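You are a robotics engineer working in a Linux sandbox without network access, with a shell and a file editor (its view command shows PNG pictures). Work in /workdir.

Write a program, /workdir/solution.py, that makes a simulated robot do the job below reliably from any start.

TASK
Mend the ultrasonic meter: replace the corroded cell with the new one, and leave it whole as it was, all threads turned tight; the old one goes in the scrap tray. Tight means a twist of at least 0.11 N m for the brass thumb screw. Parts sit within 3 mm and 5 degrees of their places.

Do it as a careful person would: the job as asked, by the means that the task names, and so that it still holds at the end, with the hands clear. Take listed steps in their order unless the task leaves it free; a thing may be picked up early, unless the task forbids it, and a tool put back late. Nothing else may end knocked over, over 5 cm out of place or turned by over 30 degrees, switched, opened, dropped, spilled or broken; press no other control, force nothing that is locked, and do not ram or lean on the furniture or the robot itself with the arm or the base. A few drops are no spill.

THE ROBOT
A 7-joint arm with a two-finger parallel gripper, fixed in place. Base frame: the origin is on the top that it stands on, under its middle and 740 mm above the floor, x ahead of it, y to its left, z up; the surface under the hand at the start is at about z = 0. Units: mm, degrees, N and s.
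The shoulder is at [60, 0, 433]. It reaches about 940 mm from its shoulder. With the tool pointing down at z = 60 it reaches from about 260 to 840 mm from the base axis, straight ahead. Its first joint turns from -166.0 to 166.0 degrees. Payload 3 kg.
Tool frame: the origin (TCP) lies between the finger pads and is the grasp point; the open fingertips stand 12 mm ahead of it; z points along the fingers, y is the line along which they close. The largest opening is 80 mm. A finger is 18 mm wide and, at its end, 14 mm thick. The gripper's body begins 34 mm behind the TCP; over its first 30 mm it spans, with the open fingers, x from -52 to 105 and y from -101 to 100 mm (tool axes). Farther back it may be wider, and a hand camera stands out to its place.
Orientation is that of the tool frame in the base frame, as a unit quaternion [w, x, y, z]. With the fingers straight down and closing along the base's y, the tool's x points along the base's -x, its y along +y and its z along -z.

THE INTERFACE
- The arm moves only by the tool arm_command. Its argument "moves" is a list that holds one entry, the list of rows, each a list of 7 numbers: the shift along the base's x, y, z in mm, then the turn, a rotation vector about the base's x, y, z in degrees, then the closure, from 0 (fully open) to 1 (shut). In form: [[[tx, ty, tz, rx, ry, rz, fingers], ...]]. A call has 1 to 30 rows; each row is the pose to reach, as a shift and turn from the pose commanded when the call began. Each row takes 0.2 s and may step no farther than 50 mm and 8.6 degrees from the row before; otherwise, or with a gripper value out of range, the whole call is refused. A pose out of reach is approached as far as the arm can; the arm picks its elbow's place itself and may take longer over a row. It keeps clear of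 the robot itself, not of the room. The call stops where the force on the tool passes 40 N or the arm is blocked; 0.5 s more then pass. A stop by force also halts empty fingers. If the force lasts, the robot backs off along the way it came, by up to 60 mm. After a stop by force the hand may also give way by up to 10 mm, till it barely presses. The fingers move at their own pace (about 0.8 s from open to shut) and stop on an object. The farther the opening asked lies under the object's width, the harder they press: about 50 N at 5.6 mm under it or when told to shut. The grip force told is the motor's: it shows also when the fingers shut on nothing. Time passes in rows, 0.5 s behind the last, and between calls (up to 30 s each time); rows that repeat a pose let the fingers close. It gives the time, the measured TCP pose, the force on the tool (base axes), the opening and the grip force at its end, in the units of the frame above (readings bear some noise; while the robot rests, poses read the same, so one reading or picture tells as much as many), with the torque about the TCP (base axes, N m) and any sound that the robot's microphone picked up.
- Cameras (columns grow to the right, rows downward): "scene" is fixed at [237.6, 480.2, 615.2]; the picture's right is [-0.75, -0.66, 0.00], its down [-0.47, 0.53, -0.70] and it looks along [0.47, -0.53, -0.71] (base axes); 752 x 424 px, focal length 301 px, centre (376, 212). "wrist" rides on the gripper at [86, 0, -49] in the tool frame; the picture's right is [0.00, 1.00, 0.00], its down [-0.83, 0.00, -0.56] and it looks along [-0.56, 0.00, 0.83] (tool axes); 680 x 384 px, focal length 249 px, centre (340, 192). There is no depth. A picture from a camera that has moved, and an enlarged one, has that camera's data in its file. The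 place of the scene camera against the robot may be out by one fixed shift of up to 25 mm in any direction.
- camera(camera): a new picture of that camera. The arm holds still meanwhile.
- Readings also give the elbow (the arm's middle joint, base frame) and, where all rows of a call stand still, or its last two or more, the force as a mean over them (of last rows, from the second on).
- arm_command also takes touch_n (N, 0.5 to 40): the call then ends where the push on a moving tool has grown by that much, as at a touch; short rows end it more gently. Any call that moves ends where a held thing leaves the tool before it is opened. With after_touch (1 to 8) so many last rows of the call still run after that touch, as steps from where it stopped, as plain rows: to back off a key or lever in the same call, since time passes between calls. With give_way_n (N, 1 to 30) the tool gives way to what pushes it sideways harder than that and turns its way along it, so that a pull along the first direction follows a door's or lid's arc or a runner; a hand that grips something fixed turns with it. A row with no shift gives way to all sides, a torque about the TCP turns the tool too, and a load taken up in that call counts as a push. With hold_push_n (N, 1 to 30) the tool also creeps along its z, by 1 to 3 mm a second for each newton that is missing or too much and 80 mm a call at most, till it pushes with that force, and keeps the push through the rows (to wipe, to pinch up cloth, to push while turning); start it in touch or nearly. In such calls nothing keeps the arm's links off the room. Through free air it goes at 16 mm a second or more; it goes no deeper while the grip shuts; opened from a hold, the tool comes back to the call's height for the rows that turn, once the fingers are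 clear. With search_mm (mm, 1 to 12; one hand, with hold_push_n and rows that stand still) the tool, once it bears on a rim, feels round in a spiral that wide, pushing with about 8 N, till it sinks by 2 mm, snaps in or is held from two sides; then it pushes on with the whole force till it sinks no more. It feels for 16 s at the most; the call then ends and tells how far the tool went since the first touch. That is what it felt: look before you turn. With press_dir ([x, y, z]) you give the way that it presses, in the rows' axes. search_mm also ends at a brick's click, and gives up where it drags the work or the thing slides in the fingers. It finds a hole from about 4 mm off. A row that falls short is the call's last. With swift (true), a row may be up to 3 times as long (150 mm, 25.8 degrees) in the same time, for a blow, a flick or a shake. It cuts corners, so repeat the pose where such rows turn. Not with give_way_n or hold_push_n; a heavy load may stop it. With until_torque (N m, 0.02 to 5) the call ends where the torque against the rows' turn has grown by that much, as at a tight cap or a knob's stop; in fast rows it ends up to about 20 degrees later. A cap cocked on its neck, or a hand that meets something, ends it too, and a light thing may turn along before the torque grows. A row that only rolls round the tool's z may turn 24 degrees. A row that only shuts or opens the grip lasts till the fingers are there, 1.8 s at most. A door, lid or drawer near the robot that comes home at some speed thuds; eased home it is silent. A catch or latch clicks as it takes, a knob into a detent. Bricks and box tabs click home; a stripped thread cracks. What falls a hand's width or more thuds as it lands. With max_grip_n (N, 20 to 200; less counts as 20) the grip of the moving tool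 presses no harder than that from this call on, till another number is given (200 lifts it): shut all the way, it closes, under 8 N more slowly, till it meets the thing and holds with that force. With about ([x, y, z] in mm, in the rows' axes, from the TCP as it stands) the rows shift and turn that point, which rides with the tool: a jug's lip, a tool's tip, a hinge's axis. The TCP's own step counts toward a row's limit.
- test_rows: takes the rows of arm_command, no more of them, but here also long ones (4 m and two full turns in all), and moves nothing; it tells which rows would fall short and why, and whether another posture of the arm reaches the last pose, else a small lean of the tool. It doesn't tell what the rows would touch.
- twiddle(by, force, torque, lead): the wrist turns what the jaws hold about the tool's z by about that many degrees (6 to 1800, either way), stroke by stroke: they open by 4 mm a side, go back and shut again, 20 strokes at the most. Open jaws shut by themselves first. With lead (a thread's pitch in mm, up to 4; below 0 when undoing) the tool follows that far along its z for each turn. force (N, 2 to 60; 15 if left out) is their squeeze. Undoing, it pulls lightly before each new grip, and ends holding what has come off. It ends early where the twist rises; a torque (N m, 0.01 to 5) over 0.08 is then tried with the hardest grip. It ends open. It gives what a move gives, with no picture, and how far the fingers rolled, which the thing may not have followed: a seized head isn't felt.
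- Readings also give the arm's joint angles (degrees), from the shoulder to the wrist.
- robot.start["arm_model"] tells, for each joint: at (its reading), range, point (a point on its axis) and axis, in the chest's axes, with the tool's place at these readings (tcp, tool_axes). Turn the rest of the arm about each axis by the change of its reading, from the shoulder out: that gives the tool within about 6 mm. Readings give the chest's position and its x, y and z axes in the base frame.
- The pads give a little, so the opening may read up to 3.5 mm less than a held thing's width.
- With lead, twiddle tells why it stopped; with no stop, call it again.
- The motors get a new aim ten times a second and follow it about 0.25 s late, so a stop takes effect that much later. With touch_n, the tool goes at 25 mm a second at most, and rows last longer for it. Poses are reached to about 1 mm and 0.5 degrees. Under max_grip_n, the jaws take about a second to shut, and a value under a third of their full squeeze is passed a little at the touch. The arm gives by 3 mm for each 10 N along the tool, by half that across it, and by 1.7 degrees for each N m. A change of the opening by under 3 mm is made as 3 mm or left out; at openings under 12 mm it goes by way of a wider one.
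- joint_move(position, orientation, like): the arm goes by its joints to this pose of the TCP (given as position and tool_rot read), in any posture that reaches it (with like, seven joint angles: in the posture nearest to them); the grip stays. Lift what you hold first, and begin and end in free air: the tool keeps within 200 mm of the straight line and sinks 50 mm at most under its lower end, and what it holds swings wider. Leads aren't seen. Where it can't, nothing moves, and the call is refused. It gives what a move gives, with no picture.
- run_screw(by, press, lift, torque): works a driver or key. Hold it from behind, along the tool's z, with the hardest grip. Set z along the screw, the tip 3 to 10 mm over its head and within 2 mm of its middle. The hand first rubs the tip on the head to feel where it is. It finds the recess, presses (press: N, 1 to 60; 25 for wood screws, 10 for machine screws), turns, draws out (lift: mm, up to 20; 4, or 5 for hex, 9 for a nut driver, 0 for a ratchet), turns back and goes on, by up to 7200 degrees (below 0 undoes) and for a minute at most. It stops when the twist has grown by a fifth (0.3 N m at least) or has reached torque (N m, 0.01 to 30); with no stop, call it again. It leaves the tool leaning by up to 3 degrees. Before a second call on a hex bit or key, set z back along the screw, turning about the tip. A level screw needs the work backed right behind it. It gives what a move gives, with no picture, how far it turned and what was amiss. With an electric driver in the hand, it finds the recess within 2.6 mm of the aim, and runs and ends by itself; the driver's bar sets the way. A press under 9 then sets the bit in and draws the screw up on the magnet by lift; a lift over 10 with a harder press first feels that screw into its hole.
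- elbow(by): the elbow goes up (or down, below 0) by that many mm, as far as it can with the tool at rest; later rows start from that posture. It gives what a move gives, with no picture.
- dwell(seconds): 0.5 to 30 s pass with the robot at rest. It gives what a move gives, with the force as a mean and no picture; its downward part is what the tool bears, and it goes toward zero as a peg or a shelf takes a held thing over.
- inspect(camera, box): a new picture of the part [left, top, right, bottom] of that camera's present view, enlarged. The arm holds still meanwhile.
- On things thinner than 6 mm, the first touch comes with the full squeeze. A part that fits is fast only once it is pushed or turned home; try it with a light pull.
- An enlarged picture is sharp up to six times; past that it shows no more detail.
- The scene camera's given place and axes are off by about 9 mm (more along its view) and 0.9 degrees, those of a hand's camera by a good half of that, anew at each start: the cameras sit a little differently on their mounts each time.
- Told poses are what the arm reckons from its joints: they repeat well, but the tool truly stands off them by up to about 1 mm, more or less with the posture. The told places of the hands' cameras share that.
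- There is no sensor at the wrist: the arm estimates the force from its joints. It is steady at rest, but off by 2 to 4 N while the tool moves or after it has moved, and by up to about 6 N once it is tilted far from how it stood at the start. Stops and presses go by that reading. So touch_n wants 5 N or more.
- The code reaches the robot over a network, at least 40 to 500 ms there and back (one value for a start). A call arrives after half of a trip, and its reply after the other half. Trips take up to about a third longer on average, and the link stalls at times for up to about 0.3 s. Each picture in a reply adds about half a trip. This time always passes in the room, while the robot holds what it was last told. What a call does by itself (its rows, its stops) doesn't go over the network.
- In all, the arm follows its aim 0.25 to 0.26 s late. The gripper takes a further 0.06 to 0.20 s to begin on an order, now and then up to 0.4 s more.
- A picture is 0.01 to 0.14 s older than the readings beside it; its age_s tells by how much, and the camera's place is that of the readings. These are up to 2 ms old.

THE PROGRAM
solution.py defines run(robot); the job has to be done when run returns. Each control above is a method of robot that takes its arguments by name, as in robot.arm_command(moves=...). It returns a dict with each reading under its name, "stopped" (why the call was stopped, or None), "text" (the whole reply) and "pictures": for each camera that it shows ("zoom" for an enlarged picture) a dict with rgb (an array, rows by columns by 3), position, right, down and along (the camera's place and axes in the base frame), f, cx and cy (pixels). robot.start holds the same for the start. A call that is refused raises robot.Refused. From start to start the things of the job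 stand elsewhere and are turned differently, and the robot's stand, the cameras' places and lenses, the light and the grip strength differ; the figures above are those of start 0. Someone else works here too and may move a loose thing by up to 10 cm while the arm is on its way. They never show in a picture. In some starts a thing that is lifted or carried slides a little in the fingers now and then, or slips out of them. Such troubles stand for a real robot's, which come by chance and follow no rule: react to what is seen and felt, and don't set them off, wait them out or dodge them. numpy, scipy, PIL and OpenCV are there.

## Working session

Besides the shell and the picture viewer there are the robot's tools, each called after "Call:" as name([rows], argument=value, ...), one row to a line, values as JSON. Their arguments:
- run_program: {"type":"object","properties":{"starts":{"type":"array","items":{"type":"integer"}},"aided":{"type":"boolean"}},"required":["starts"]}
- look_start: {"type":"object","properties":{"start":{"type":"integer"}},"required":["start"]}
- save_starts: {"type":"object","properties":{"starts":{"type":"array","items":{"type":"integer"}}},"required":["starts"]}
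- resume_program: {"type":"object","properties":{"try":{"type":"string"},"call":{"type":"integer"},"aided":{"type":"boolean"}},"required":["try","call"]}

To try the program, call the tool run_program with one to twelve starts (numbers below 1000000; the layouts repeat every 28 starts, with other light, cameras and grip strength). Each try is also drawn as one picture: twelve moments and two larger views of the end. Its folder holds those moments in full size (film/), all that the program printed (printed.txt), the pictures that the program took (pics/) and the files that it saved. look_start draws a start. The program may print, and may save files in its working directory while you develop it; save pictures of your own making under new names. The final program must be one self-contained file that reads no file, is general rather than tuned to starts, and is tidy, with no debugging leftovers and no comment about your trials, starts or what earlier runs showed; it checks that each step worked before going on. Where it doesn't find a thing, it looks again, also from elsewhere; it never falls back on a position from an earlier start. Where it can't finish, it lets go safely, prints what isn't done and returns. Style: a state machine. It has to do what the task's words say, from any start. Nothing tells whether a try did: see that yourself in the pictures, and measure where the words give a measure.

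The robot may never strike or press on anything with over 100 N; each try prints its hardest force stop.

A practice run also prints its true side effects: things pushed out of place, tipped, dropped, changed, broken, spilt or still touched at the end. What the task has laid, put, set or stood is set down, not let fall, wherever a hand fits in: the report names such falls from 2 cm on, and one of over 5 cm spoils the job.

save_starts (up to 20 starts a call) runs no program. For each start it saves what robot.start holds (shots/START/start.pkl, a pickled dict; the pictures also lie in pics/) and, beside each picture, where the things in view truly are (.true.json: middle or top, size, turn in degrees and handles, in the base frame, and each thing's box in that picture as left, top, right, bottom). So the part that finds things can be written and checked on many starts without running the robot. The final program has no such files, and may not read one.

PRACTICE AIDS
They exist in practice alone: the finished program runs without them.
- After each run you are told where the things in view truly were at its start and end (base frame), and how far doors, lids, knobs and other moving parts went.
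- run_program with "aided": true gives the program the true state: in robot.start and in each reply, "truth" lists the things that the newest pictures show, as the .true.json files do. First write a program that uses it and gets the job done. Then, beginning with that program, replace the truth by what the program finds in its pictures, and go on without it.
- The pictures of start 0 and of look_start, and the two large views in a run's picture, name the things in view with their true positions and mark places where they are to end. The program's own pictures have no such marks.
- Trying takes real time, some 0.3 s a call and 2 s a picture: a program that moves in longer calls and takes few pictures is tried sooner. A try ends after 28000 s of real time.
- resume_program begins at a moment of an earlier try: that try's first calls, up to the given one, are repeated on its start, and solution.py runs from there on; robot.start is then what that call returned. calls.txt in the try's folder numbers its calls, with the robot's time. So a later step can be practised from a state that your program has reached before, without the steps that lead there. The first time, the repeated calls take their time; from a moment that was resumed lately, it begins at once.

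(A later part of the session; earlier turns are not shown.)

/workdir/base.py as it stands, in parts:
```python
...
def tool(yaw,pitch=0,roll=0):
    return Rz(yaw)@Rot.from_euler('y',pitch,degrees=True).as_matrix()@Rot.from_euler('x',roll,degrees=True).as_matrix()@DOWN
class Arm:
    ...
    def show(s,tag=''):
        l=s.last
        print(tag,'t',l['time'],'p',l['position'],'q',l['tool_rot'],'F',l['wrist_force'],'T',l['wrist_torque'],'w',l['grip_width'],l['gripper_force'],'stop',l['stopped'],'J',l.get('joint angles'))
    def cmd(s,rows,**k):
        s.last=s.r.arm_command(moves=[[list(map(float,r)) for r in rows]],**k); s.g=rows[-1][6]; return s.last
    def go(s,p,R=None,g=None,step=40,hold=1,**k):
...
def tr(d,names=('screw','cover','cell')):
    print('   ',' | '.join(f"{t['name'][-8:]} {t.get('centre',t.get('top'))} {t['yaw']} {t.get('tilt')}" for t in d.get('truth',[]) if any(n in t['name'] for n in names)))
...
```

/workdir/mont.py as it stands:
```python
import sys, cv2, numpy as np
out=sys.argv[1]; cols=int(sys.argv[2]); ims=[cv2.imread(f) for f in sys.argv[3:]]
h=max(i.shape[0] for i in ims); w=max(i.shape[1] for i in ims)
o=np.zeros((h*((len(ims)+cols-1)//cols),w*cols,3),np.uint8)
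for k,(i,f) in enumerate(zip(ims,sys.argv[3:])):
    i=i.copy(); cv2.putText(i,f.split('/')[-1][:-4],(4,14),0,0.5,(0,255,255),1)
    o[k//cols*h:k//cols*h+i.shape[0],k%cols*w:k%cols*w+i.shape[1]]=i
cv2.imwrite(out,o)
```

Call:
run_program(starts=[0,1,2,3], aided=true)

```text
start 0: the program ran to its end; ended at 119 s after 21 calls; force stops 0; side effects: none; picture: runs/013_start0/film.png
truly, at the start (base frame, mm): white battery cover middle [540.0, 192.0, 92.0], turned 180.0 degrees; new cell middle [378.0, 320.0, 9.0], turned -49.0 degrees; brass thumb screw middle [584.0, 192.0, 97.0], turned -180.0 degrees; brass thumb screw middle [496.0, 192.0, 97.0], turned -180.0 degrees; scrap tray top [770.0, 70.0, 4.0], turned 0.0 degrees; leaflet middle [461.0, -140.0, 133.0], turned 178.0 degrees
truly, at the end (base frame, mm): white battery cover middle [540.0, 192.0, 92.0], turned 180.0 degrees; new cell middle [378.0, 320.0, 9.0], turned -49.0 degrees; brass thumb screw middle [584.0, 192.0, 97.0], turned -180.0 degrees; brass thumb screw middle [496.0, 192.0, 97.0], turned 156.0 degrees; scrap tray top [770.0, 70.0, 4.0], turned 0.0 degrees; scrap tray middle [770.0, 70.0, 15.0], turned 180.0 degrees; leaflet middle [461.0, -140.0, 133.0], turned 178.0 degrees
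 8.8 [496.0, 192.6, 119.6] F [1.0, -0.5, -0.8] T [0.18, 0.14, -0.03] w 36.5  
grip 49.8
0.06 22.8 [-176.0] ['fingers rolled: 2.0\nstrokes: 2\nstopped: the twist at the wrist rose to the torque asked for']
0.11 35.4 [166.0] ['fingers rolled: 11.0\nstrokes: 2\nstopped: the twist at the wrist rose to the torque asked for']
0.15 51.7 [160.0] ['fingers rolled: 44.0\nstrokes: 2\nstopped: the twist at the wrist rose to the torque asked for']
0.2 69.8 [158.0] ['fingers rolled: 120.0\nstrokes: 3']
0.3 85.7 [157.0] ['fingers rolled: 120.0\nstrokes: 3']
0.5 102.0 [156.0] ['fingers rolled: 120.0\nstrokes: 3']
1.0 118.2 [156.0] ['fingers rolled: 120.0\nstrokes: 3']

start 1: the program ran to its end; ended at 115 s after 21 calls; force stops 0; side effects: none; picture: runs/013_start1/film.png
truly, at the start (base frame, mm): white battery cover middle [540.0, 292.0, 92.0], turned 180.0 degrees; new cell middle [358.0, 452.0, 9.0], turned 149.0 degrees; brass thumb screw middle [584.0, 292.0, 97.0], turned -180.0 degrees; brass thumb screw middle [496.0, 292.0, 97.0], turned -180.0 degrees; scrap tray top [770.0, 170.0, 4.0], turned 0.0 degrees; leaflet middle [514.0, -52.0, 133.0], turned -176.0 degrees; scrap tray middle [770.0, 170.0, 15.0], turned 180.0 degrees
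truly, at the end (base frame, mm): white battery cover middle [540.0, 292.0, 92.0], turned -180.0 degrees; new cell middle [358.0, 452.0, 9.0], turned 149.0 degrees; brass thumb screw middle [584.0, 292.0, 97.0], turned -180.0 degrees; brass thumb screw middle [496.0, 292.0, 97.0], turned 149.0 degrees; scrap tray top [770.0, 170.0, 4.0], turned 0.0 degrees; scrap tray middle [770.0, 170.0, 15.0], turned 180.0 degrees; leaflet middle [514.0, -52.0, 133.0], turned -176.0 degrees
 8.4 [495.7, 291.8, 119.6] F [1.1, 1.0, 0.6] T [0.01, 0.15, 0.01] w 35.8  
grip 42.1
0.06 22.6 [169.0] ['fingers rolled: 1.0\nstrokes: 2\nstopped: the twist at the wrist rose to the torque asked for']
0.11 34.4 [162.0] ['fingers rolled: 2.0\nstrokes: 2\nstopped: the twist at the wrist rose to the torque asked for']
0.15 47.0 [157.0] ['fingers rolled: 2.0\nstrokes: 2\nstopped: the twist at the wrist rose to the torque asked for']
0.2 67.5 [152.0] ['fingers rolled: 120.0\nstrokes: 4']
0.3 84.5 [151.0] ['fingers rolled: 120.0\nstrokes: 2']
0.5 99.6 [150.0] ['fingers rolled: 120.0\nstrokes: 2']
1.0 115.0 [149.0] ['fingers rolled: 120.0\nstrokes: 2']

start 2: the program ran to its end; ended at 110 s after 21 calls; force stops 0; side effects: none; picture: runs/013_start2/film.png
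truly, at the start (base frame, mm): white battery cover middle [540.0, 292.0, 92.0], turned 180.0 degrees; new cell middle [341.0, 415.0, 9.0], turned -106.0 degrees; brass thumb screw middle [584.0, 292.0, 97.0], turned -180.0 degrees; brass thumb screw middle [496.0, 292.0, 97.0], turned -180.0 degrees; scrap tray top [770.0, 170.0, 4.0], turned 0.0 degrees
truly, at the end (base frame, mm): white battery cover middle [540.0, 292.0, 92.0], turned -180.0 degrees; new cell middle [341.0, 415.0, 9.0], turned -106.0 degrees; brass thumb screw middle [584.0, 292.0, 97.0], turned -180.0 degrees; brass thumb screw middle [496.0, 292.0, 97.0], turned 155.0 degrees; leaflet middle [508.0, -28.0, 133.0], turned -172.0 degrees; scrap tray middle [770.0, 170.0, 15.0], turned 180.0 degrees
 10.0 [495.2, 291.6, 119.4] F [-0.7, 0.3, 0.0] T [-0.01, -0.08, 0.16] w 36.0  
grip 45.7
0.06 24.6 [177.0] ['fingers rolled: 0.0\nstrokes: 2\nstopped: the twist at the wrist rose to the torque asked for']
0.11 37.5 [167.0] ['fingers rolled: 2.0\nstrokes: 2\nstopped: the twist at the wrist rose to the torque asked for']
0.15 50.5 [161.0] ['fingers rolled: 2.0\nstrokes: 2\nstopped: the twist at the wrist rose to the torque asked for']
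0.2 61.4 [158.0] ['fingers rolled: 120.0\nstrokes: 2']
0.3 77.4 [157.0] ['fingers rolled: 120.0\nstrokes: 2']
0.5 93.0 [156.0] ['fingers rolled: 120.0\nstrokes: 2']
1.0 108.7 [155.0] ['fingers rolled: 120.0\nstrokes: 2']

start 3: the program ran to its end; ended at 108 s after 21 calls; force stops 0; side effects: none; picture: runs/013_start3/film.png
truly, at the start (base frame, mm): white battery cover middle [490.0, 192.0, 92.0], turned 180.0 degrees; new cell middle [326.0, 258.0, 9.0], turned 14.0 degrees; brass thumb screw middle [534.0, 192.0, 97.0], turned -180.0 degrees; brass thumb screw middle [446.0, 192.0, 97.0], turned -180.0 degrees; scrap tray top [720.0, 70.0, 4.0], turned 0.0 degrees; scrap tray middle [720.0, 70.0, 15.0], turned 180.0 degrees
truly, at the end (base frame, mm): white battery cover middle [490.0, 192.0, 92.0], turned 180.0 degrees; new cell middle [326.0, 258.0, 9.0], turned 14.0 degrees; brass thumb screw middle [534.0, 192.0, 97.0], turned -180.0 degrees; brass thumb screw middle [446.0, 192.0, 97.0], turned 156.0 degrees; scrap tray top [720.0, 70.0, 4.0], turned 0.0 degrees; leaflet middle [439.0, -116.0, 133.0], turned -175.0 degrees; scrap tray middle [720.0, 70.0, 15.0], turned 180.0 degrees
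 9.0 [445.8, 191.6, 120.6] F [0.3, 0.9, -0.1] T [0.0, 0.01, 0.02] w 36.4  
grip 47.5
0.06 24.0 [-178.0] ['fingers rolled: 1.0\nstrokes: 2\nstopped: the twist at the wrist rose to the torque asked for']
0.11 37.8 [171.0] ['fingers rolled: 17.0\nstrokes: 2\nstopped: the twist at the wrist rose to the torque asked for']
0.15 50.4 [161.0] ['fingers rolled: 2.0\nstrokes: 2\nstopped: the twist at the wrist rose to the torque asked for']
0.2 60.9 [158.0] ['fingers rolled: 120.0\nstrokes: 2']
0.3 76.7 [158.0] ['fingers rolled: 120.0\nstrokes: 2']
0.5 92.0 [157.0] ['fingers rolled: 120.0\nstrokes: 2']
1.0 107.9 [156.0] ['fingers rolled: 120.0\nstrokes: 2']
```

```bash
cd /workdir
cat > ex1.py <<'E'
def yaw(a): 
    R=a.R; return np.degrees(np.arctan2(-R[1,0],-R[0,0]))
shots=[]
def zoom(robot,a,P,half):
    c=a.p+a.R@np.array([86,0,-49.]); r=a.R@np.array([0,1,0.]); d=a.R@np.array([-.828,0,-.561]); al=a.R@np.array([-.561,0,.828])
    v=np.array(P)-c; z=v@al; u=340+249*(v@r)/z; w=192+249*(v@d)/z; h=249*half/z
    b=[max(0,u-h*1.77),max(0,w-h),min(680,u+h*1.77),min(384,w+h)]
    res=robot.inspect(camera='wrist',box=[int(x) for x in b]); shots.append((a.last,res['pictures']['zoom']))
def run(robot):
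    a=Arm(robot)
    a.go(a.p+[0,0,60])
    a.go([540,192,380],tool(60))
    C=[540,170,90]
    for Y,z,back in ((-50,175,0),(0,175,10),(60,175,0),(120,175,0),(180,175,10),(180,260,60),(90,260,60),(0,260,60)):
        p=np.array([540,170,z])-back*np.array([np.cos(np.radians(Y)),np.sin(np.radians(Y)),0])
        a.go(p,tool(Y),hold=2); a.show()
        zoom(robot,a,C,70)
        res=robot.camera(camera='wrist'); shots.append((a.last,res['pictures']['wrist']))
    a.go([540,170,170],tool(90,25),hold=2); zoom(robot,a,C,60)
    a.go([540,170,170],tool(0,25),hold=2); zoom(robot,a,C,60)
    pickle.dump([({k:v for k,v in l.items() if k not in('pictures',)},p) for l,p in shots],open('cal.pkl','wb'))
    a.go([496,192,170],tool(-50),g=0.65); a.go([496,192,170],tool(-50)); a.go([496,192,119.5],tool(-50),step=10); a.show()
    for k in range(4):
        rows=[[0,0,0,0,0,0,1]]+[[0,0,0.047*i,0,0,23.5*i,1] for i in range(1,11)]
        rows+=[rows[-1]]
        a.cmd(rows,max_grip_n=200); a.show('turn')
        rows=[[0,0,0,0,0,0,.66]]+[[0,0,0,0,0,-23.5*i,.66] for i in range(1,11)]
        rows+=[rows[-1]]
        a.cmd(rows); a.show('back')
        r=robot.camera(camera='scene'); tr(r,('screw',))
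E
cat base.py ex1.py > solution.py
```

```text
(no output)
```

Call:
run_program(starts=[0], aided=true)

```text
start 0: the program ran to its end; ended at 73 s after 45 calls; force stops 0; side effects: none; picture: runs/014_start0/film.png
truly, at the start (base frame, mm): white battery cover middle [540.0, 192.0, 92.0], turned 180.0 degrees; new cell middle [378.0, 320.0, 9.0], turned -49.0 degrees; brass thumb screw middle [584.0, 192.0, 97.0], turned -180.0 degrees; brass thumb screw middle [496.0, 192.0, 97.0], turned -180.0 degrees; scrap tray top [770.0, 70.0, 4.0], turned 0.0 degrees; leaflet middle [461.0, -140.0, 133.0], turned 178.0 degrees
truly, at the end (base frame, mm): white battery cover middle [540.0, 192.0, 92.0], turned -180.0 degrees; new cell middle [378.0, 320.0, 9.0], turned -49.0 degrees; brass thumb screw middle [584.0, 192.0, 97.0], turned -180.0 degrees; brass thumb screw middle [496.0, 192.0, 99.0], turned 41.0 degrees; scrap tray top [770.0, 70.0, 4.0], turned 0.0 degrees; scrap tray middle [770.0, 70.0, 15.0], turned 180.0 degrees; leaflet middle [461.0, -140.0, 133.0], turned 178.0 degrees
80.0 0.0 stop None J [-7.7, 24.3, 24.4, 132.6, -22.5, 26.7, -144.6]
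 t 23.2 p [599.6, 170.7, 260.5] q [-0.003, 1.0, 0.002, -0.002] F [-0.3, 0.3, -0.9] T [0.11, 0.08, -0.15] w 80.0 0.1 stop None J [-12.4, 19.5, 30.1, 123.3, -14.3, 40.7, -152.9]
 t 27.3 p [539.9, 109.8, 259.5] q [-0.001, 0.708, -0.706, 0.0] F [0.6, -0.8, -0.6] T [0.2, 0.01, -0.1] w 80.0 0.0 stop None J [-6.8, 7.2, 19.3, 138.8, -4.0, 34.4, -74.5]
 t 31.4 p [480.2, 169.8, 260.3] q [0.001, 0.0, 1.0, 0.003] F [0.5, -0.3, -0.6] T [0.14, -0.04, 0.06] w 80.0 0.0 stop None J [2.9, 1.3, 19.0, 146.4, -0.4, 32.2, 22.2]
 t 45.2 p [495.8, 191.7, 119.5] q [0.0, 0.422, 0.907, -0.002] F [0.1, -0.7, -1.6] T [0.29, -0.03, 0.05] w 28.5 0.0 stop None J [22.8, 26.5, 0.7, 139.4, -2.1, 14.3, 75.3]
turn t 48.9 p [494.7, 192.3, 120.3] q [0.0, 0.999, 0.044, -0.002] F [-1.7, 0.6, -1.1] T [0.09, -0.05, -0.03] w 16.6 50.3 stop None J [-26.3, 37.9, 42.1, 134.6, -59.0, 28.7, -120.2]
back t 52.2 p [496.0, 192.1, 119.9] q [0.001, 0.424, 0.906, -0.001] F [1.0, -0.9, -1.2] T [0.13, 0.13, -0.16] w 27.5 0.0 stop None J [21.6, 26.5, 1.6, 139.4, -3.6, 14.2, 76.8]
    mb screw [584.0, 192.0, 97.0] -180.0 0 | mb screw [496.0, 192.0, 97.0] 56.0 0
turn t 55.9 p [494.9, 192.4, 120.5] q [0.0, 0.999, 0.047, -0.003] F [-2.0, 1.9, 0.0] T [-0.02, -0.06, -0.06] w 16.6 49.9 stop None J [-26.1, 37.7, 41.9, 134.5, -58.6, 28.7, -120.7]
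back t 59.2 p [495.8, 192.0, 120.4] q [0.004, 0.426, 0.905, -0.001] F [0.9, -1.7, -0.9] T [0.3, -0.11, -0.08] w 26.9 0.1 stop None J [21.6, 26.3, 1.6, 139.6, -4.1, 13.9, 77.4]
    mb screw [584.0, 192.0, 97.0] -180.0 0 | mb screw [496.0, 192.0, 98.0] -70.0 0
turn t 62.8 p [495.0, 192.5, 121.1] q [0.0, 0.999, 0.046, 0.0] F [-1.9, 1.5, -0.4] T [0.08, 0.08, -0.13] w 16.6 50.1 stop None J [-26.2, 37.7, 42.0, 134.6, -59.1, 28.5, -120.2]
back t 66.1 p [495.5, 192.3, 121.0] q [0.003, 0.423, 0.906, 0.002] F [1.4, -1.2, -0.1] T [0.12, 0.12, -0.09] w 27.5 0.2 stop None J [21.5, 26.2, 1.7, 139.7, -3.5, 13.8, 76.5]
    mb screw [584.0, 192.0, 97.0] -180.0 0 | mb screw [496.0, 192.0, 98.0] 166.0 0
turn t 69.7 p [494.9, 192.5, 121.6] q [0.002, 0.999, 0.045, -0.002] F [-1.1, 2.1, -1.1] T [0.14, 0.09, -0.14] w 16.6 49.9 stop None J [-26.4, 37.7, 42.3, 134.6, -59.0, 28.9, -120.2]
back t 73.0 p [495.5, 192.5, 121.8] q [0.001, 0.425, 0.905, 0.0] F [0.6, -0.3, -0.8] T [0.06, 0.09, -0.1] w 26.9 0.0 stop None J [19.8, 26.2, 3.1, 139.6, -5.7, 14.2, 78.4]
    mb screw [584.0, 192.0, 97.0] -180.0 0 | mb screw [496.0, 192.0, 99.0] 41.0 0
```

```bash
cd /workdir; ls runs/014_start0; cat runs/014_start0/printed.txt | head -8 | sed 's/F \[.*stop//'
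```

```text
cal.pkl
calls.txt
film
film.png
pics
printed.txt
solution.py
 t 7.9 p [540.4, 169.2, 174.8] q [-0.002, 0.423, 0.906, 0.001]  None J [38.8, 22.1, -17.6, 134.6, 15.9, 25.2, 58.0]
 t 10.9 p [530.0, 170.5, 175.3] q [0.002, 0.001, 1.0, -0.001]  None J [29.2, 20.0, -8.3, 137.0, 6.8, 23.2, 15.3]
 t 14.2 p [539.7, 170.3, 175.2] q [-0.001, -0.501, 0.866, 0.002]  None J [15.6, 20.8, 3.6, 135.1, -2.7, 24.2, -38.7]
 t 17.6 p [540.0, 169.3, 174.7] q [0.0, 0.866, -0.501, 0.0]  None J [3.0, 21.7, 14.9, 134.9, -13.2, 24.6, -91.1]
 t 20.9 p [550.1, 170.0, 174.8] q [0.0, 1.0, -0.003, 0.002]  None J [-7.7, 24.3, 24.4, 132.6, -22.5, 26.7, -144.6]
 t 23.2 p [599.6, 170.7, 260.5] q [-0.003, 1.0, 0.002, -0.002]  None J [-12.4, 19.5, 30.1, 123.3, -14.3, 40.7, -152.9]
 t 27.3 p [539.9, 109.8, 259.5] q [-0.001, 0.708, -0.706, 0.0]  None J [-6.8, 7.2, 19.3, 138.8, -4.0, 34.4, -74.5]
 t 31.4 p [480.2, 169.8, 260.3] q [0.001, 0.0, 1.0, 0.003]  None J [2.9, 1.3, 19.0, 146.4, -0.4, 32.2, 22.2]
```

```bash
cd /workdir
P=runs/014_start0/pics; python3 mont.py pics/m.png 2 $(ls $P/*zoom.png | sed -n '2p;3p;5p;7p;9p;10p')
```

```text
(no output)
```

View /workdir/pics/m.png

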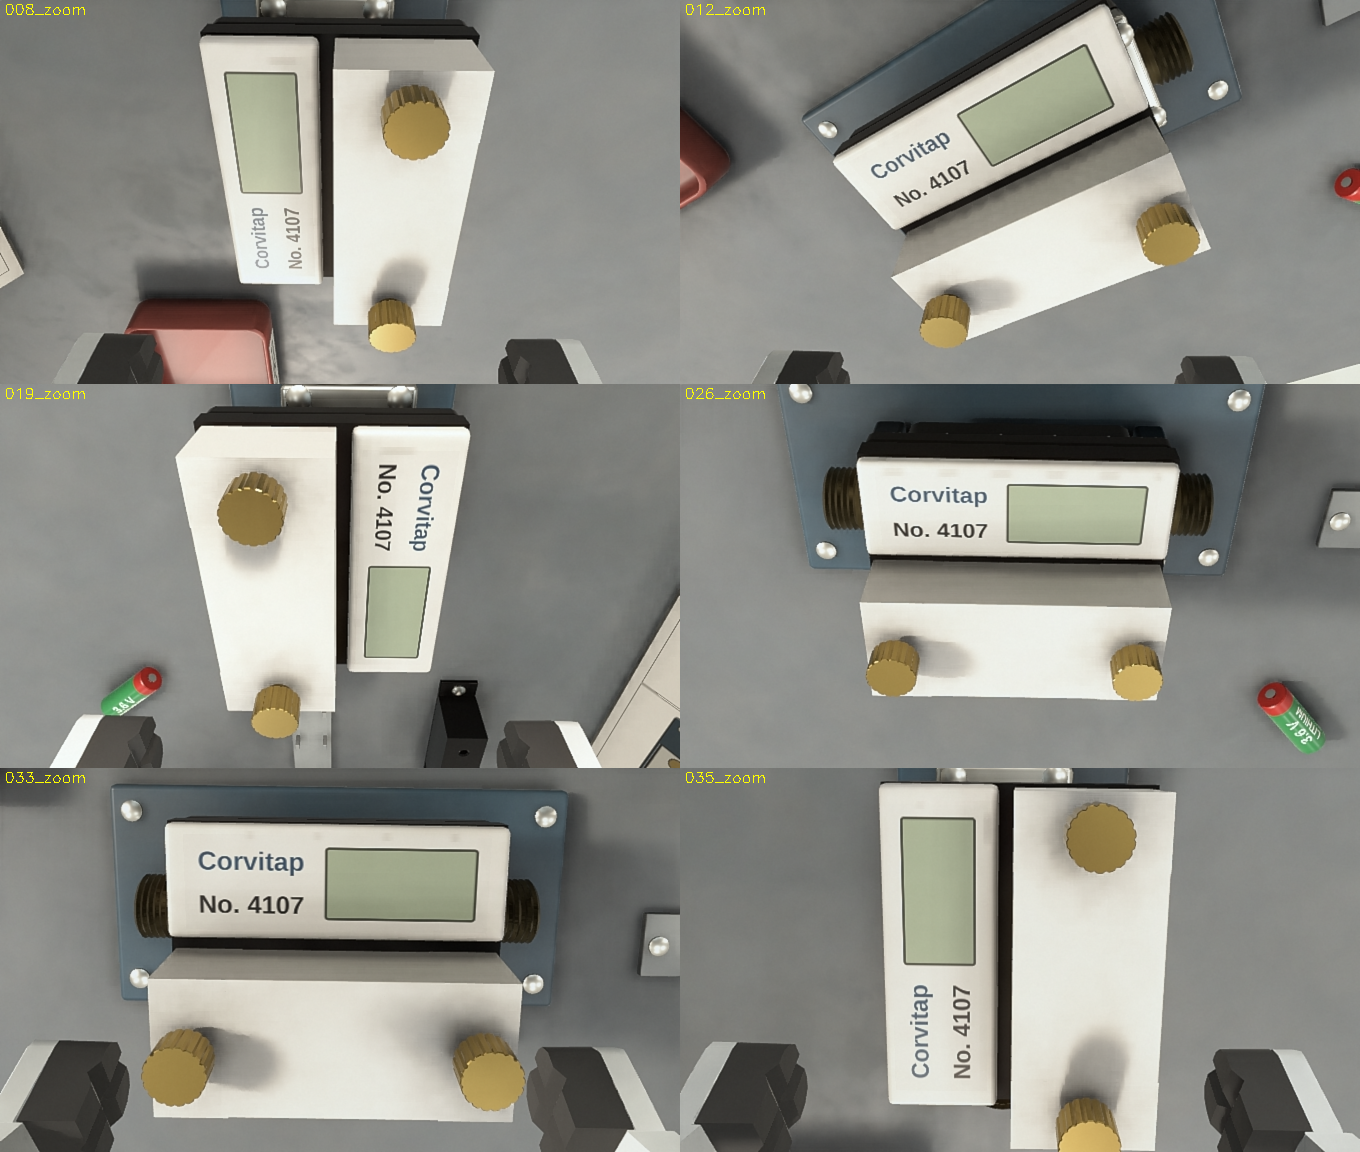

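```bash
cd /workdir; cat > geo.py <<'E'
import numpy as np, cv2, pickle, json
from scipy.optimize import least_squares
from scipy.spatial.transform import Rotation as Rot
from scipy import ndimage as ndi
def Rz(a): return Rot.from_euler('z',a,degrees=True).as_matrix()
def rv(w): return Rot.from_rotvec(np.radians(w)).as_matrix()
class Cam:
    def __init__(s,p,rgb=None):
        s.c0=np.array(p['position'],float); A=np.array([p['right'],p['down'],p['along']],float).T
        u,_,vt=np.linalg.svd(A); s.R0=u@vt; s.f=p['f']; s.cx=p['cx']-.5; s.cy=p['cy']-.5
        s.rgb=p['rgb'] if rgb is None else rgb; s.g=s.rgb.astype(np.float32).mean(2); s.set(np.zeros(6))
    def set(s,e,n=np.zeros(6)):
        s.c=s.c0+s.R0@e[:3]+n[:3]; s.R=rv(n[3:])@s.R0@rv(e[3:]); return s
    def proj(s,P):
        v=(np.asarray(P,float)-s.c)@s.R; return np.stack([s.cx+s.f*v[...,0]/v[...,2],s.cy+s.f*v[...,1]/v[...,2]],-1)
    def ray(s,u,v): return s.R@np.array([(u-s.cx)/s.f,(v-s.cy)/s.f,1])
    def back(s,u,v,z):
        d=s.ray(u,v); return s.c+d*(z-s.c[2])/d[2]
def load(f):
    return Cam(json.load(open(f[:-4]+'.json')),cv2.imread(f)[:,:,::-1].copy())
def tri(obs):
    A=np.zeros((3,3));b=np.zeros(3)
    for c,u,v in obs:
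        d=c.ray(u,v);d/=np.linalg.norm(d);M=np.eye(3)-np.outer(d,d);A+=M;b+=M@c.c
    return np.linalg.solve(A,b)
def measure(cam,A,B,L,kind,n=12):
    t=np.linspace(.12,.88,n); P=A+np.outer(t,B-A); p=cam.proj(P); d=p[-1]-p[0]; d/=np.linalg.norm(d); nn=np.array([-d[1],d[0]])
    o=np.arange(-L,L+.01,.5); k=np.arange(-3,4)
    q=p[:,None,None]+o[None,:,None,None]*nn+k[None,None,:,None]*d
    pr=ndi.map_coordinates(cam.g,[q[...,1],q[...,0]],order=1,cval=np.nan).mean(2)
    s=ndi.gaussian_filter1d(pr,2.5,axis=1,order=2,mode='nearest') if kind=='line' else np.abs(ndi.gaussian_filter1d(pr,2,axis=1,order=1,mode='nearest'))
    out=[]
    for i in range(n):
        if np.isnan(s[i]).any(): continue
        j=s[i].argmax()
        if 0<j<len(o)-1 and s[i,j]>(0.3 if kind=='line' else 1.5):
            a,b,c=s[i,j-1:j+2]; out.append((t[i],p[i]+(o[j]+.25*(a-c)/(a-2*b+c))*nn,nn))
    return out
E
cat > cal1.py <<'E'
from geo import *
D=pickle.load(open('runs/014_start0/cal.pkl','rb'))
cams=[Cam(p) for l,p in D if p['f']>260]
M=lambda P:(Rz(180)@np.array(P,float).T).T+[540,192,0]
Mi=lambda P:Rz(-180)@(P-[540,192,0])
c1,c8,c9=cams[1],cams[8],cams[9]
for a,b,c in (((225,73),(478,851-768),(902-680,818-768)),((296,73),(475,921-768),(975-680,818-768)),((302,193),(325,919-768),(975-680,965-768)),((241,193),(326,849-768),(904-680,964-768))):
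    print(Mi(tri([(c1,*a),(c8,*b),(c9,*c)])))
def segs(g):
    x0,x1,y0,y1,z,L,W,H=g
    q=[(x0,y0,z),(x1,y0,z),(x1,y1,z),(x0,y1,z)]
    S=[(M(q[i]),M(q[(i+1)%4]),'line') for i in range(4)]
    q=[(-L/2,-W/2,H),(L/2,-W/2,H),(L/2,W/2,H),(-L/2,W/2,H)]
    S+=[(M(q[i]),M(q[(i+1)%4]),'edge') for i in range(4)]
    return S
g=np.array([-3,47,35,59,86,111,45,106.]); e=np.zeros(6); N=np.zeros((len(cams),6))
for it,L in enumerate((22,14,8,4,3,3)):
    obs=[]
    for i,c in enumerate(cams):
        c.set(e,N[i])
        for k,(A,B,kind) in enumerate(segs(g)):
            if it<2 and kind=='edge': continue
            m=measure(c,A,B,L,kind)
            if m: obs.append((i,k,np.array([x[0] for x in m]),np.array([x[1] for x in m]),m[0][2]))
    def res(x):
        g,e,N=x[:8],x[8:14],x[14:].reshape(-1,6); S=segs(g); r=[]
        for i,c in enumerate(cams): c.set(e,N[i])
        for i,k,t,p,nn in obs:
            A,B,_=S[k]; r.append((cams[i].proj(A+np.outer(t,B-A))-p)@nn/.3)
        r+=[e[:3]/5,e[3:]/.6,N[:,:3].ravel()/.3,N[:,3:].ravel()/.05,(g[5:]-[111,45,106])/[1,1,.3]]
        return np.concatenate(r)
    s=least_squares(res,np.r_[g,e,N.ravel()],loss='soft_l1'); g,e,N=s.x[:8],s.x[8:14],s.x[14:].reshape(-1,6)
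    print(L,g.round(2),e.round(2),np.median(abs(s.fun))*.3)
print(N.round(2))
np.save('e0.npy',e)
E
python3 cal1.py
```

```text
[42.58515794 56.98546524 86.35503592]
[42.5056707  34.70737328 86.13379225]
[-4.66790422 35.33133562 85.78876266]
[-4.06339657 57.84077449 86.66527159]
22 [ -3.24  45.91  34.77  58.3   83.2  111.    45.   106.  ] [ 1.88 -3.54 -6.38 -0.32  0.09 -0.8 ] 0.035240497775160515
14 [ -3.23  45.9   34.78  58.31  83.22 111.    45.   106.  ] [ 1.95 -3.55 -6.36 -0.34  0.07 -0.75] 0.025446502888304755
8 [ -3.53  45.48  35.3   58.77  84.31 110.95  44.88 105.96] [ 1.48 -3.   -6.93 -0.31  0.12 -0.78] 0.08406220811343305
4 [ -3.53  45.49  35.32  58.81  84.34 111.02  44.9  105.96] [ 1.45 -3.04 -7.01 -0.33  0.13 -0.79] 0.07983722939853143
3 [ -3.52  45.5   35.32  58.81  84.35 111.    44.88 105.96] [ 1.51 -3.04 -7.01 -0.33  0.11 -0.78] 0.07782302376946813
3 [ -3.52  45.5   35.33  58.81  84.35 111.    44.88 105.96] [ 1.51 -3.04 -7.02 -0.33  0.11 -0.78] 0.0776935747806413
[[ 0.74 -0.52  0.13  0.04  0.   -0.11]
 [ 0.4  -0.12 -0.13 -0.04 -0.06  0.01]
 [-0.   -0.16  0.03 -0.   -0.02  0.01]
 [ 0.13 -0.42  0.26 -0.   -0.02  0.  ]
 [-0.03 -0.01 -0.03 -0.24  0.02  0.08]
 [ 0.05 -0.46 -0.49 -0.17 -0.    0.01]
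 [ 0.07 -0.34 -0.06 -0.05 -0.03 -0.01]
 [ 0.22 -0.09 -0.51 -0.07 -0.11  0.01]
 [-0.44 -0.92  0.18  0.02  0.01  0.02]
 [ 2.79 -0.36  0.55 -0.01  0.87 -0.19]]
```

```bash
cd /workdir; cat > cal2.py <<'E'
from geo import *
e=np.load('e0.npy')
M=lambda P:(Rz(180)@np.array(P,float).T).T+[540,192,0]
Mi=lambda P:Rz(-180)@(P-[540,192,0])
x0,x1,y0,y1,z=-3.5,45.5,35.3,58.8,84.3
q=[(x0,y0,z),(x1,y0,z),(x1,y1,z),(x0,y1,z)]
def fit(c):
    n=np.zeros(6)
    for L in (14,6,3):
        c.set(e,n); obs=[]
        for i in range(4):
            A,B=M(q[i]),M(q[(i+1)%4]); m=measure(c,A,B,L,'line')
            if m: obs.append((A+np.outer([x[0] for x in m],B-A),np.array([x[1] for x in m]),m[0][2]))
        def res(n):
            c.set(e,n); return np.concatenate([(c.proj(P)-p)@nn/.3 for P,p,nn in obs]+[n[:3]/1,n[3:]/.1])
        n=least_squares(res,n,loss='soft_l1').x
    c.set(e,n); print('n',n.round(2)); return c
def ortho(c,z,x0,x1,y0,y1,s,grid=10):
    X,Y=np.meshgrid(np.arange(x0,x1,1/s),np.arange(y1,y0,-1/s)); P=M(np.stack([X.ravel(),Y.ravel(),np.full(X.size,z)],1)); p=c.proj(P).reshape(*X.shape,2).astype(np.float32)
    im=cv2.remap(c.rgb,p[...,0],p[...,1],cv2.INTER_CUBIC); im=(255*(im/255)**.6).astype(np.uint8)
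    for x in range(int(np.ceil(x0/grid))*grid,int(x1),grid):
        for y in range(int(np.ceil(y0/grid))*grid,int(y1),grid): cv2.circle(im,(int((x-x0)*s),int((y1-y)*s)),1 if x%(5*grid) or y%(5*grid) else 3,(255,255,0),-1)
    return im
if __name__=='__main__':
    a=fit(load('runs/008_start0/pics/075_zoom.png')); b=fit(load('runs/008_start0/pics/077_zoom.png')); c=fit(load('runs/009_start0/pics/106_zoom.png')); d=load('runs/009_start0/pics/108_zoom.png').set(e); f=fit(load('runs/008_start0/pics/073_zoom.png'))
    print('hole+',Mi(tri([(a,338,1413-1272),(b,1225-752,1466-1272),(c,335,1326-1152)])),Mi(a.back(338,141,78)),Mi(b.back(473,194,78)))
    print('hole-',Mi(tri([(a,334,1622-1272),(b,953-752,1463-1272)])),Mi(a.back(334,350,78)),Mi(b.back(201,191,78)))
    print('post',Mi(tri([(a,294,1444-1272),(f,1029-752,937-848)])),Mi(tri([(a,379,1444-1272),(f,1145-752,939-848)])))
    print('post2',Mi(tri([(a,292,1601-1272),(f,1038-752,1100-848)])),Mi(tri([(a,376,1602-1272),(f,1134-752,1102-848)])))
    cv2.imwrite('pics/m.png',np.vstack([np.hstack([ortho(a,78,-62,62,-30,72,6),ortho(b,78,-62,62,-30,72,6)]),np.hstack([ortho(a,91,-62,62,-30,30,6),ortho(c,98,-62,62,-30,30,6)])])[:,:,::-1])
E
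python3 cal2.py
```

```text
n [-0.24 -0.22 -0.15 -0.01  0.01 -0.03]
n [-0.1  -0.2  -0.11 -0.02 -0.   -0.01]
n [-0.2  -0.69 -0.69 -0.   -0.01 -0.02]
n [ 0.58 -0.44 -0.24 -0.02 -0.01 -0.02]
hole+ [44.16746669 -0.23339922 77.3525249 ] [44.11179621 -0.56210842 78.        ] [43.97644095  0.25053654 78.        ]
hole- [-44.14775667  -0.23197943  77.30680714] [-43.95688137  -0.23634456  78.        ] [-43.84065491   0.29482156  78.        ]
post [29.05425325 15.35469226 99.43974435] [ 29.42758158 -15.69599557 100.78788903]
post2 [-30.30702898  15.79245013  94.0726941 ] [-29.89785898 -16.11554797  95.1038653 ]
```

View /workdir/pics/m.png

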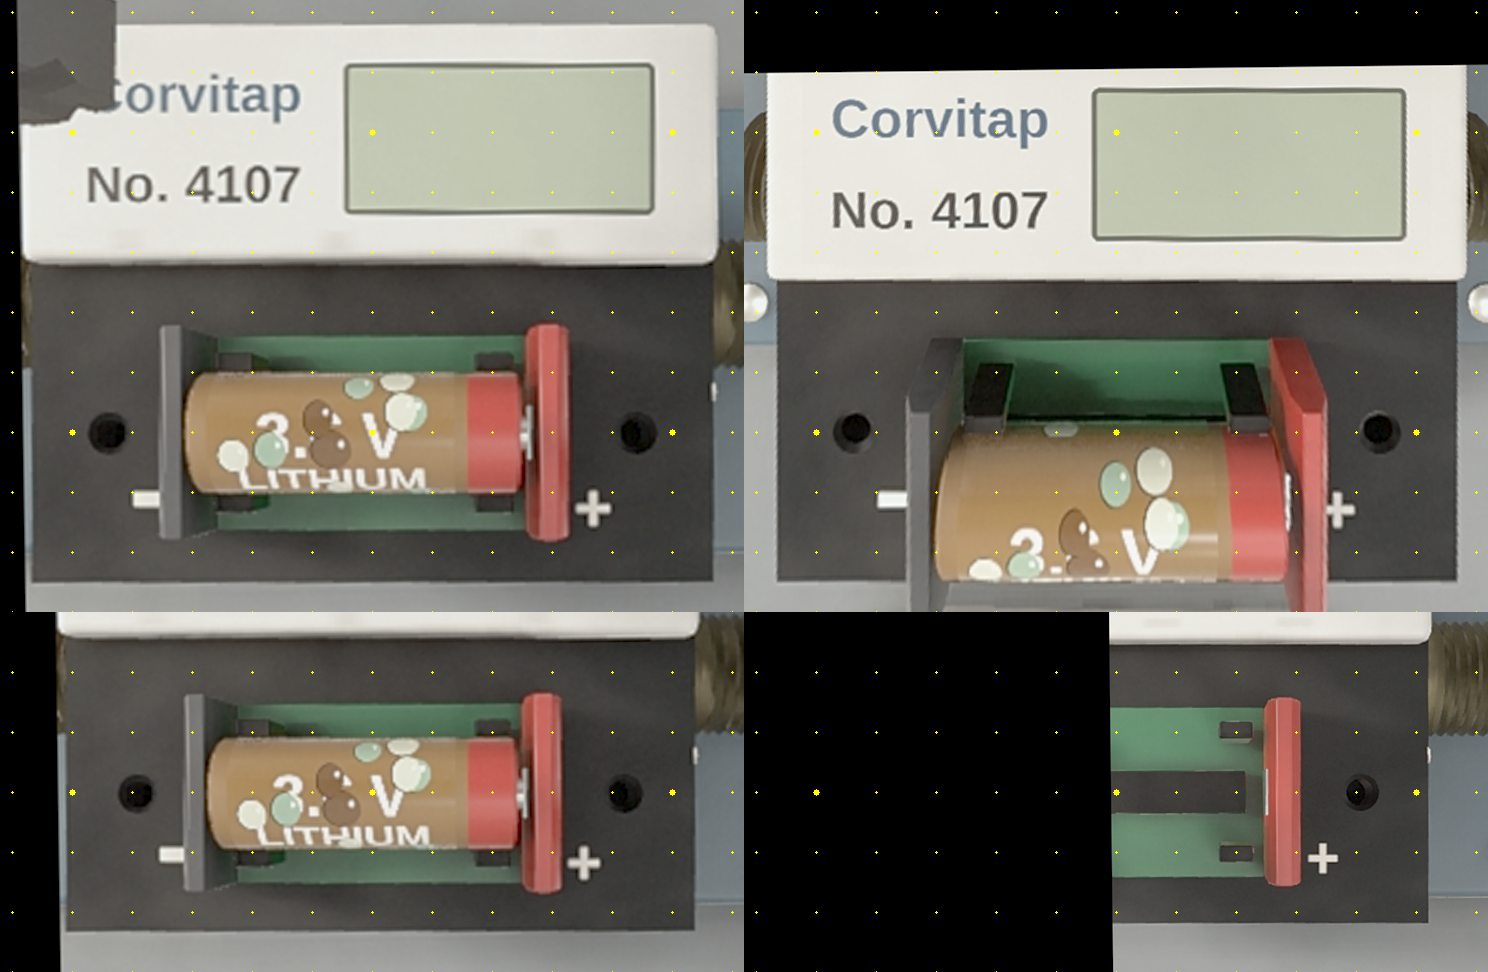

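```bash
cd /workdir
cat > cal3.py <<'E'
from cal2 import *
D=pickle.load(open('runs/014_start0/cal.pkl','rb'))
cams=[Cam(p).set(e) for l,p in D if p['f']<260]
a=cams[5]; b=load('runs/004_start0/pics/012_wrist.png').set(e); c=load('runs/004_start0/pics/015_wrist.png').set(e)
cv2.imwrite('pics/m.png',np.vstack([np.hstack([ortho(b,0,50,400,-60,260,2),ortho(c,0,50,400,-60,260,2)]),np.hstack([ortho(cams[5],8,-175,175,-60,260,2),ortho(c,8,-175,175,-60,260,2)])])[:,:,::-1])
z=load('runs/004_start0/pics/016_zoom.png').set(e)
print('holder top',[Mi(tri([(b,*p),(c,*q)])).round(1) for p,q in (((895-680,508-384),(261,990-768)),((895-680,589-384),(308,990-768)))])
E
python3 cal3.py
```

```text
holder top [array([248.5, 125. ,  41.3]), array([168.2, 122.5,  43.4])]
```

View /workdir/pics/m.png

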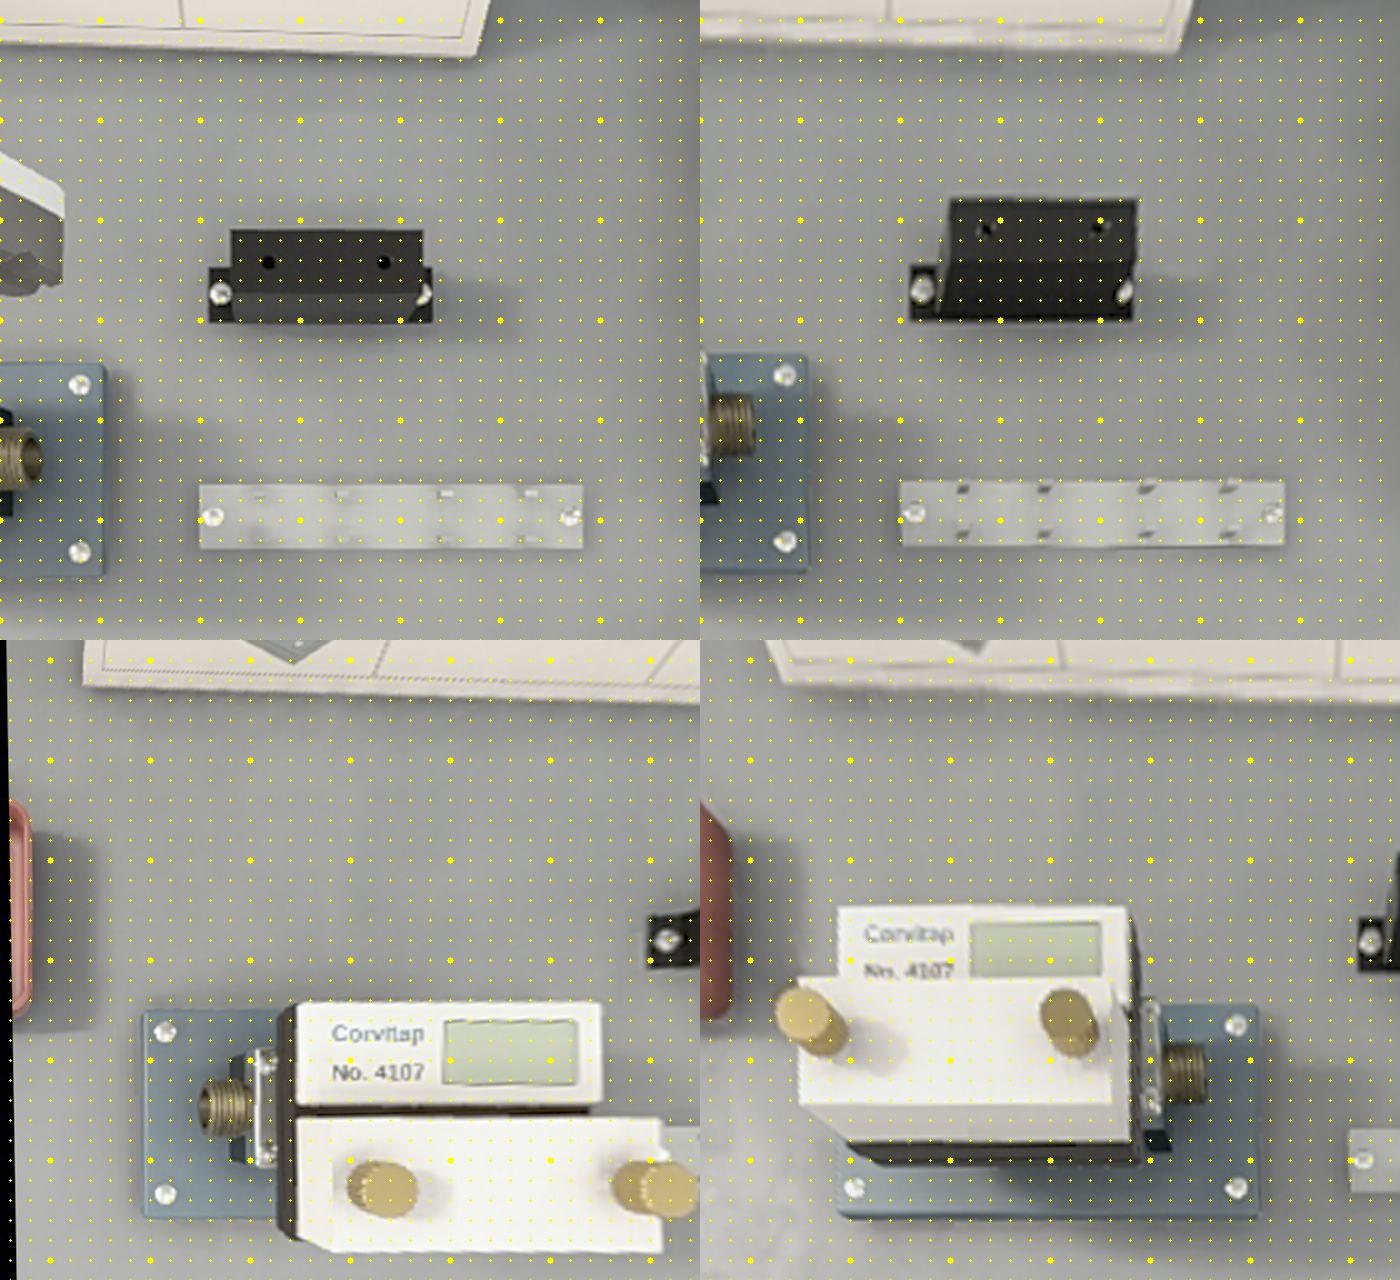

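```bash
cd /workdir; cat >> geo.py <<'E'
def start(s):
    d=pickle.load(open(f'shots/{s}/start.pkl','rb')); t={}
    for c in ('scene','wrist'):
        for th in json.load(open(f'shots/{s}/pics/000_{c}.true.json'))['things']: t[th['name']]=th
    return d,t
def orth(c,T,z,x0,x1,y0,y1,s):
    X,Y=np.meshgrid(np.arange(x0,x1,1/s),np.arange(y1,y0,-1/s)); P=T(np.stack([X.ravel(),Y.ravel(),np.full(X.size,z)],1)); p=c.proj(P); p[((P-c.c)@c.R)[:,2]<1]=-99; p=p.reshape(*X.shape,2).astype(np.float32)
    return cv2.remap(c.rgb,p[...,0],p[...,1],cv2.INTER_LINEAR)
E
cat > cal4.py <<'E'
from geo import *
ims=[]
for s in range(28):
    d,t=start(s); c=Cam(d['pictures']['scene']); cv=t['white battery cover']
    T=lambda P:(Rz(cv['yaw'])@P.T).T+[*cv['centre'][:2],0]
    sc=.45; x0,x1,y0,y1=-350,450,-280,330
    im=orth(c,T,0,x0,x1,y0,y1,sc); px=lambda x,y:(int((x-x0)*sc),int((y1-y)*sc))
    for b in ((-104,104,-28,76),(155,265,98,126),(150,342,-14,18)): cv2.rectangle(im,px(b[0],b[2]),px(b[1],b[3]),(255,255,0),1)
    o=Rz(-cv['yaw'])@-np.array([*cv['centre'][:2],0]); cv2.circle(im,px(o[0],o[1]),4,(255,0,255),-1)
    cv2.putText(im,f"{s} base {o[0]:.0f},{o[1]:.0f}",(3,14),0,.5,(0,255,255),1); ims.append(im)
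cv2.imwrite('pics/m.png',np.vstack([np.hstack(ims[i:i+4]) for i in range(0,28,4)])[:,:,::-1])
C={s:Cam(start(s)[0]['pictures']['scene']) for s in range(28)}
# slab corners
print(tri([(C[10],401,1148-848),(C[4],453,1165-848),(C[16],389,1137-848),(C[0],537,388),(C[2],547,635-424)]))
print(tri([(C[10],397,1036-848),(C[4],482,1042-848),(C[16],437,1011-848),(C[0],603,251),(C[1],1363-752,201)]))
print(tri([(C[10],554,1147-848),(C[4],638,1222-848),(C[16],602,1204-848)]))
print('post foot',tri([(C[10],535,1128-848),(C[4],620,1194-848),(C[16],582,1172-848),(C[20],480,772-424)]))
E
python3 cal4.py
```

```text
[141.0999387  216.55668163  75.54822649]
[ 140.48405561 -108.0317597   109.46133513]
[-222.04072242  202.73273096   59.52201884]
post foot [-165.74240773  180.88949601   97.45497152]
```

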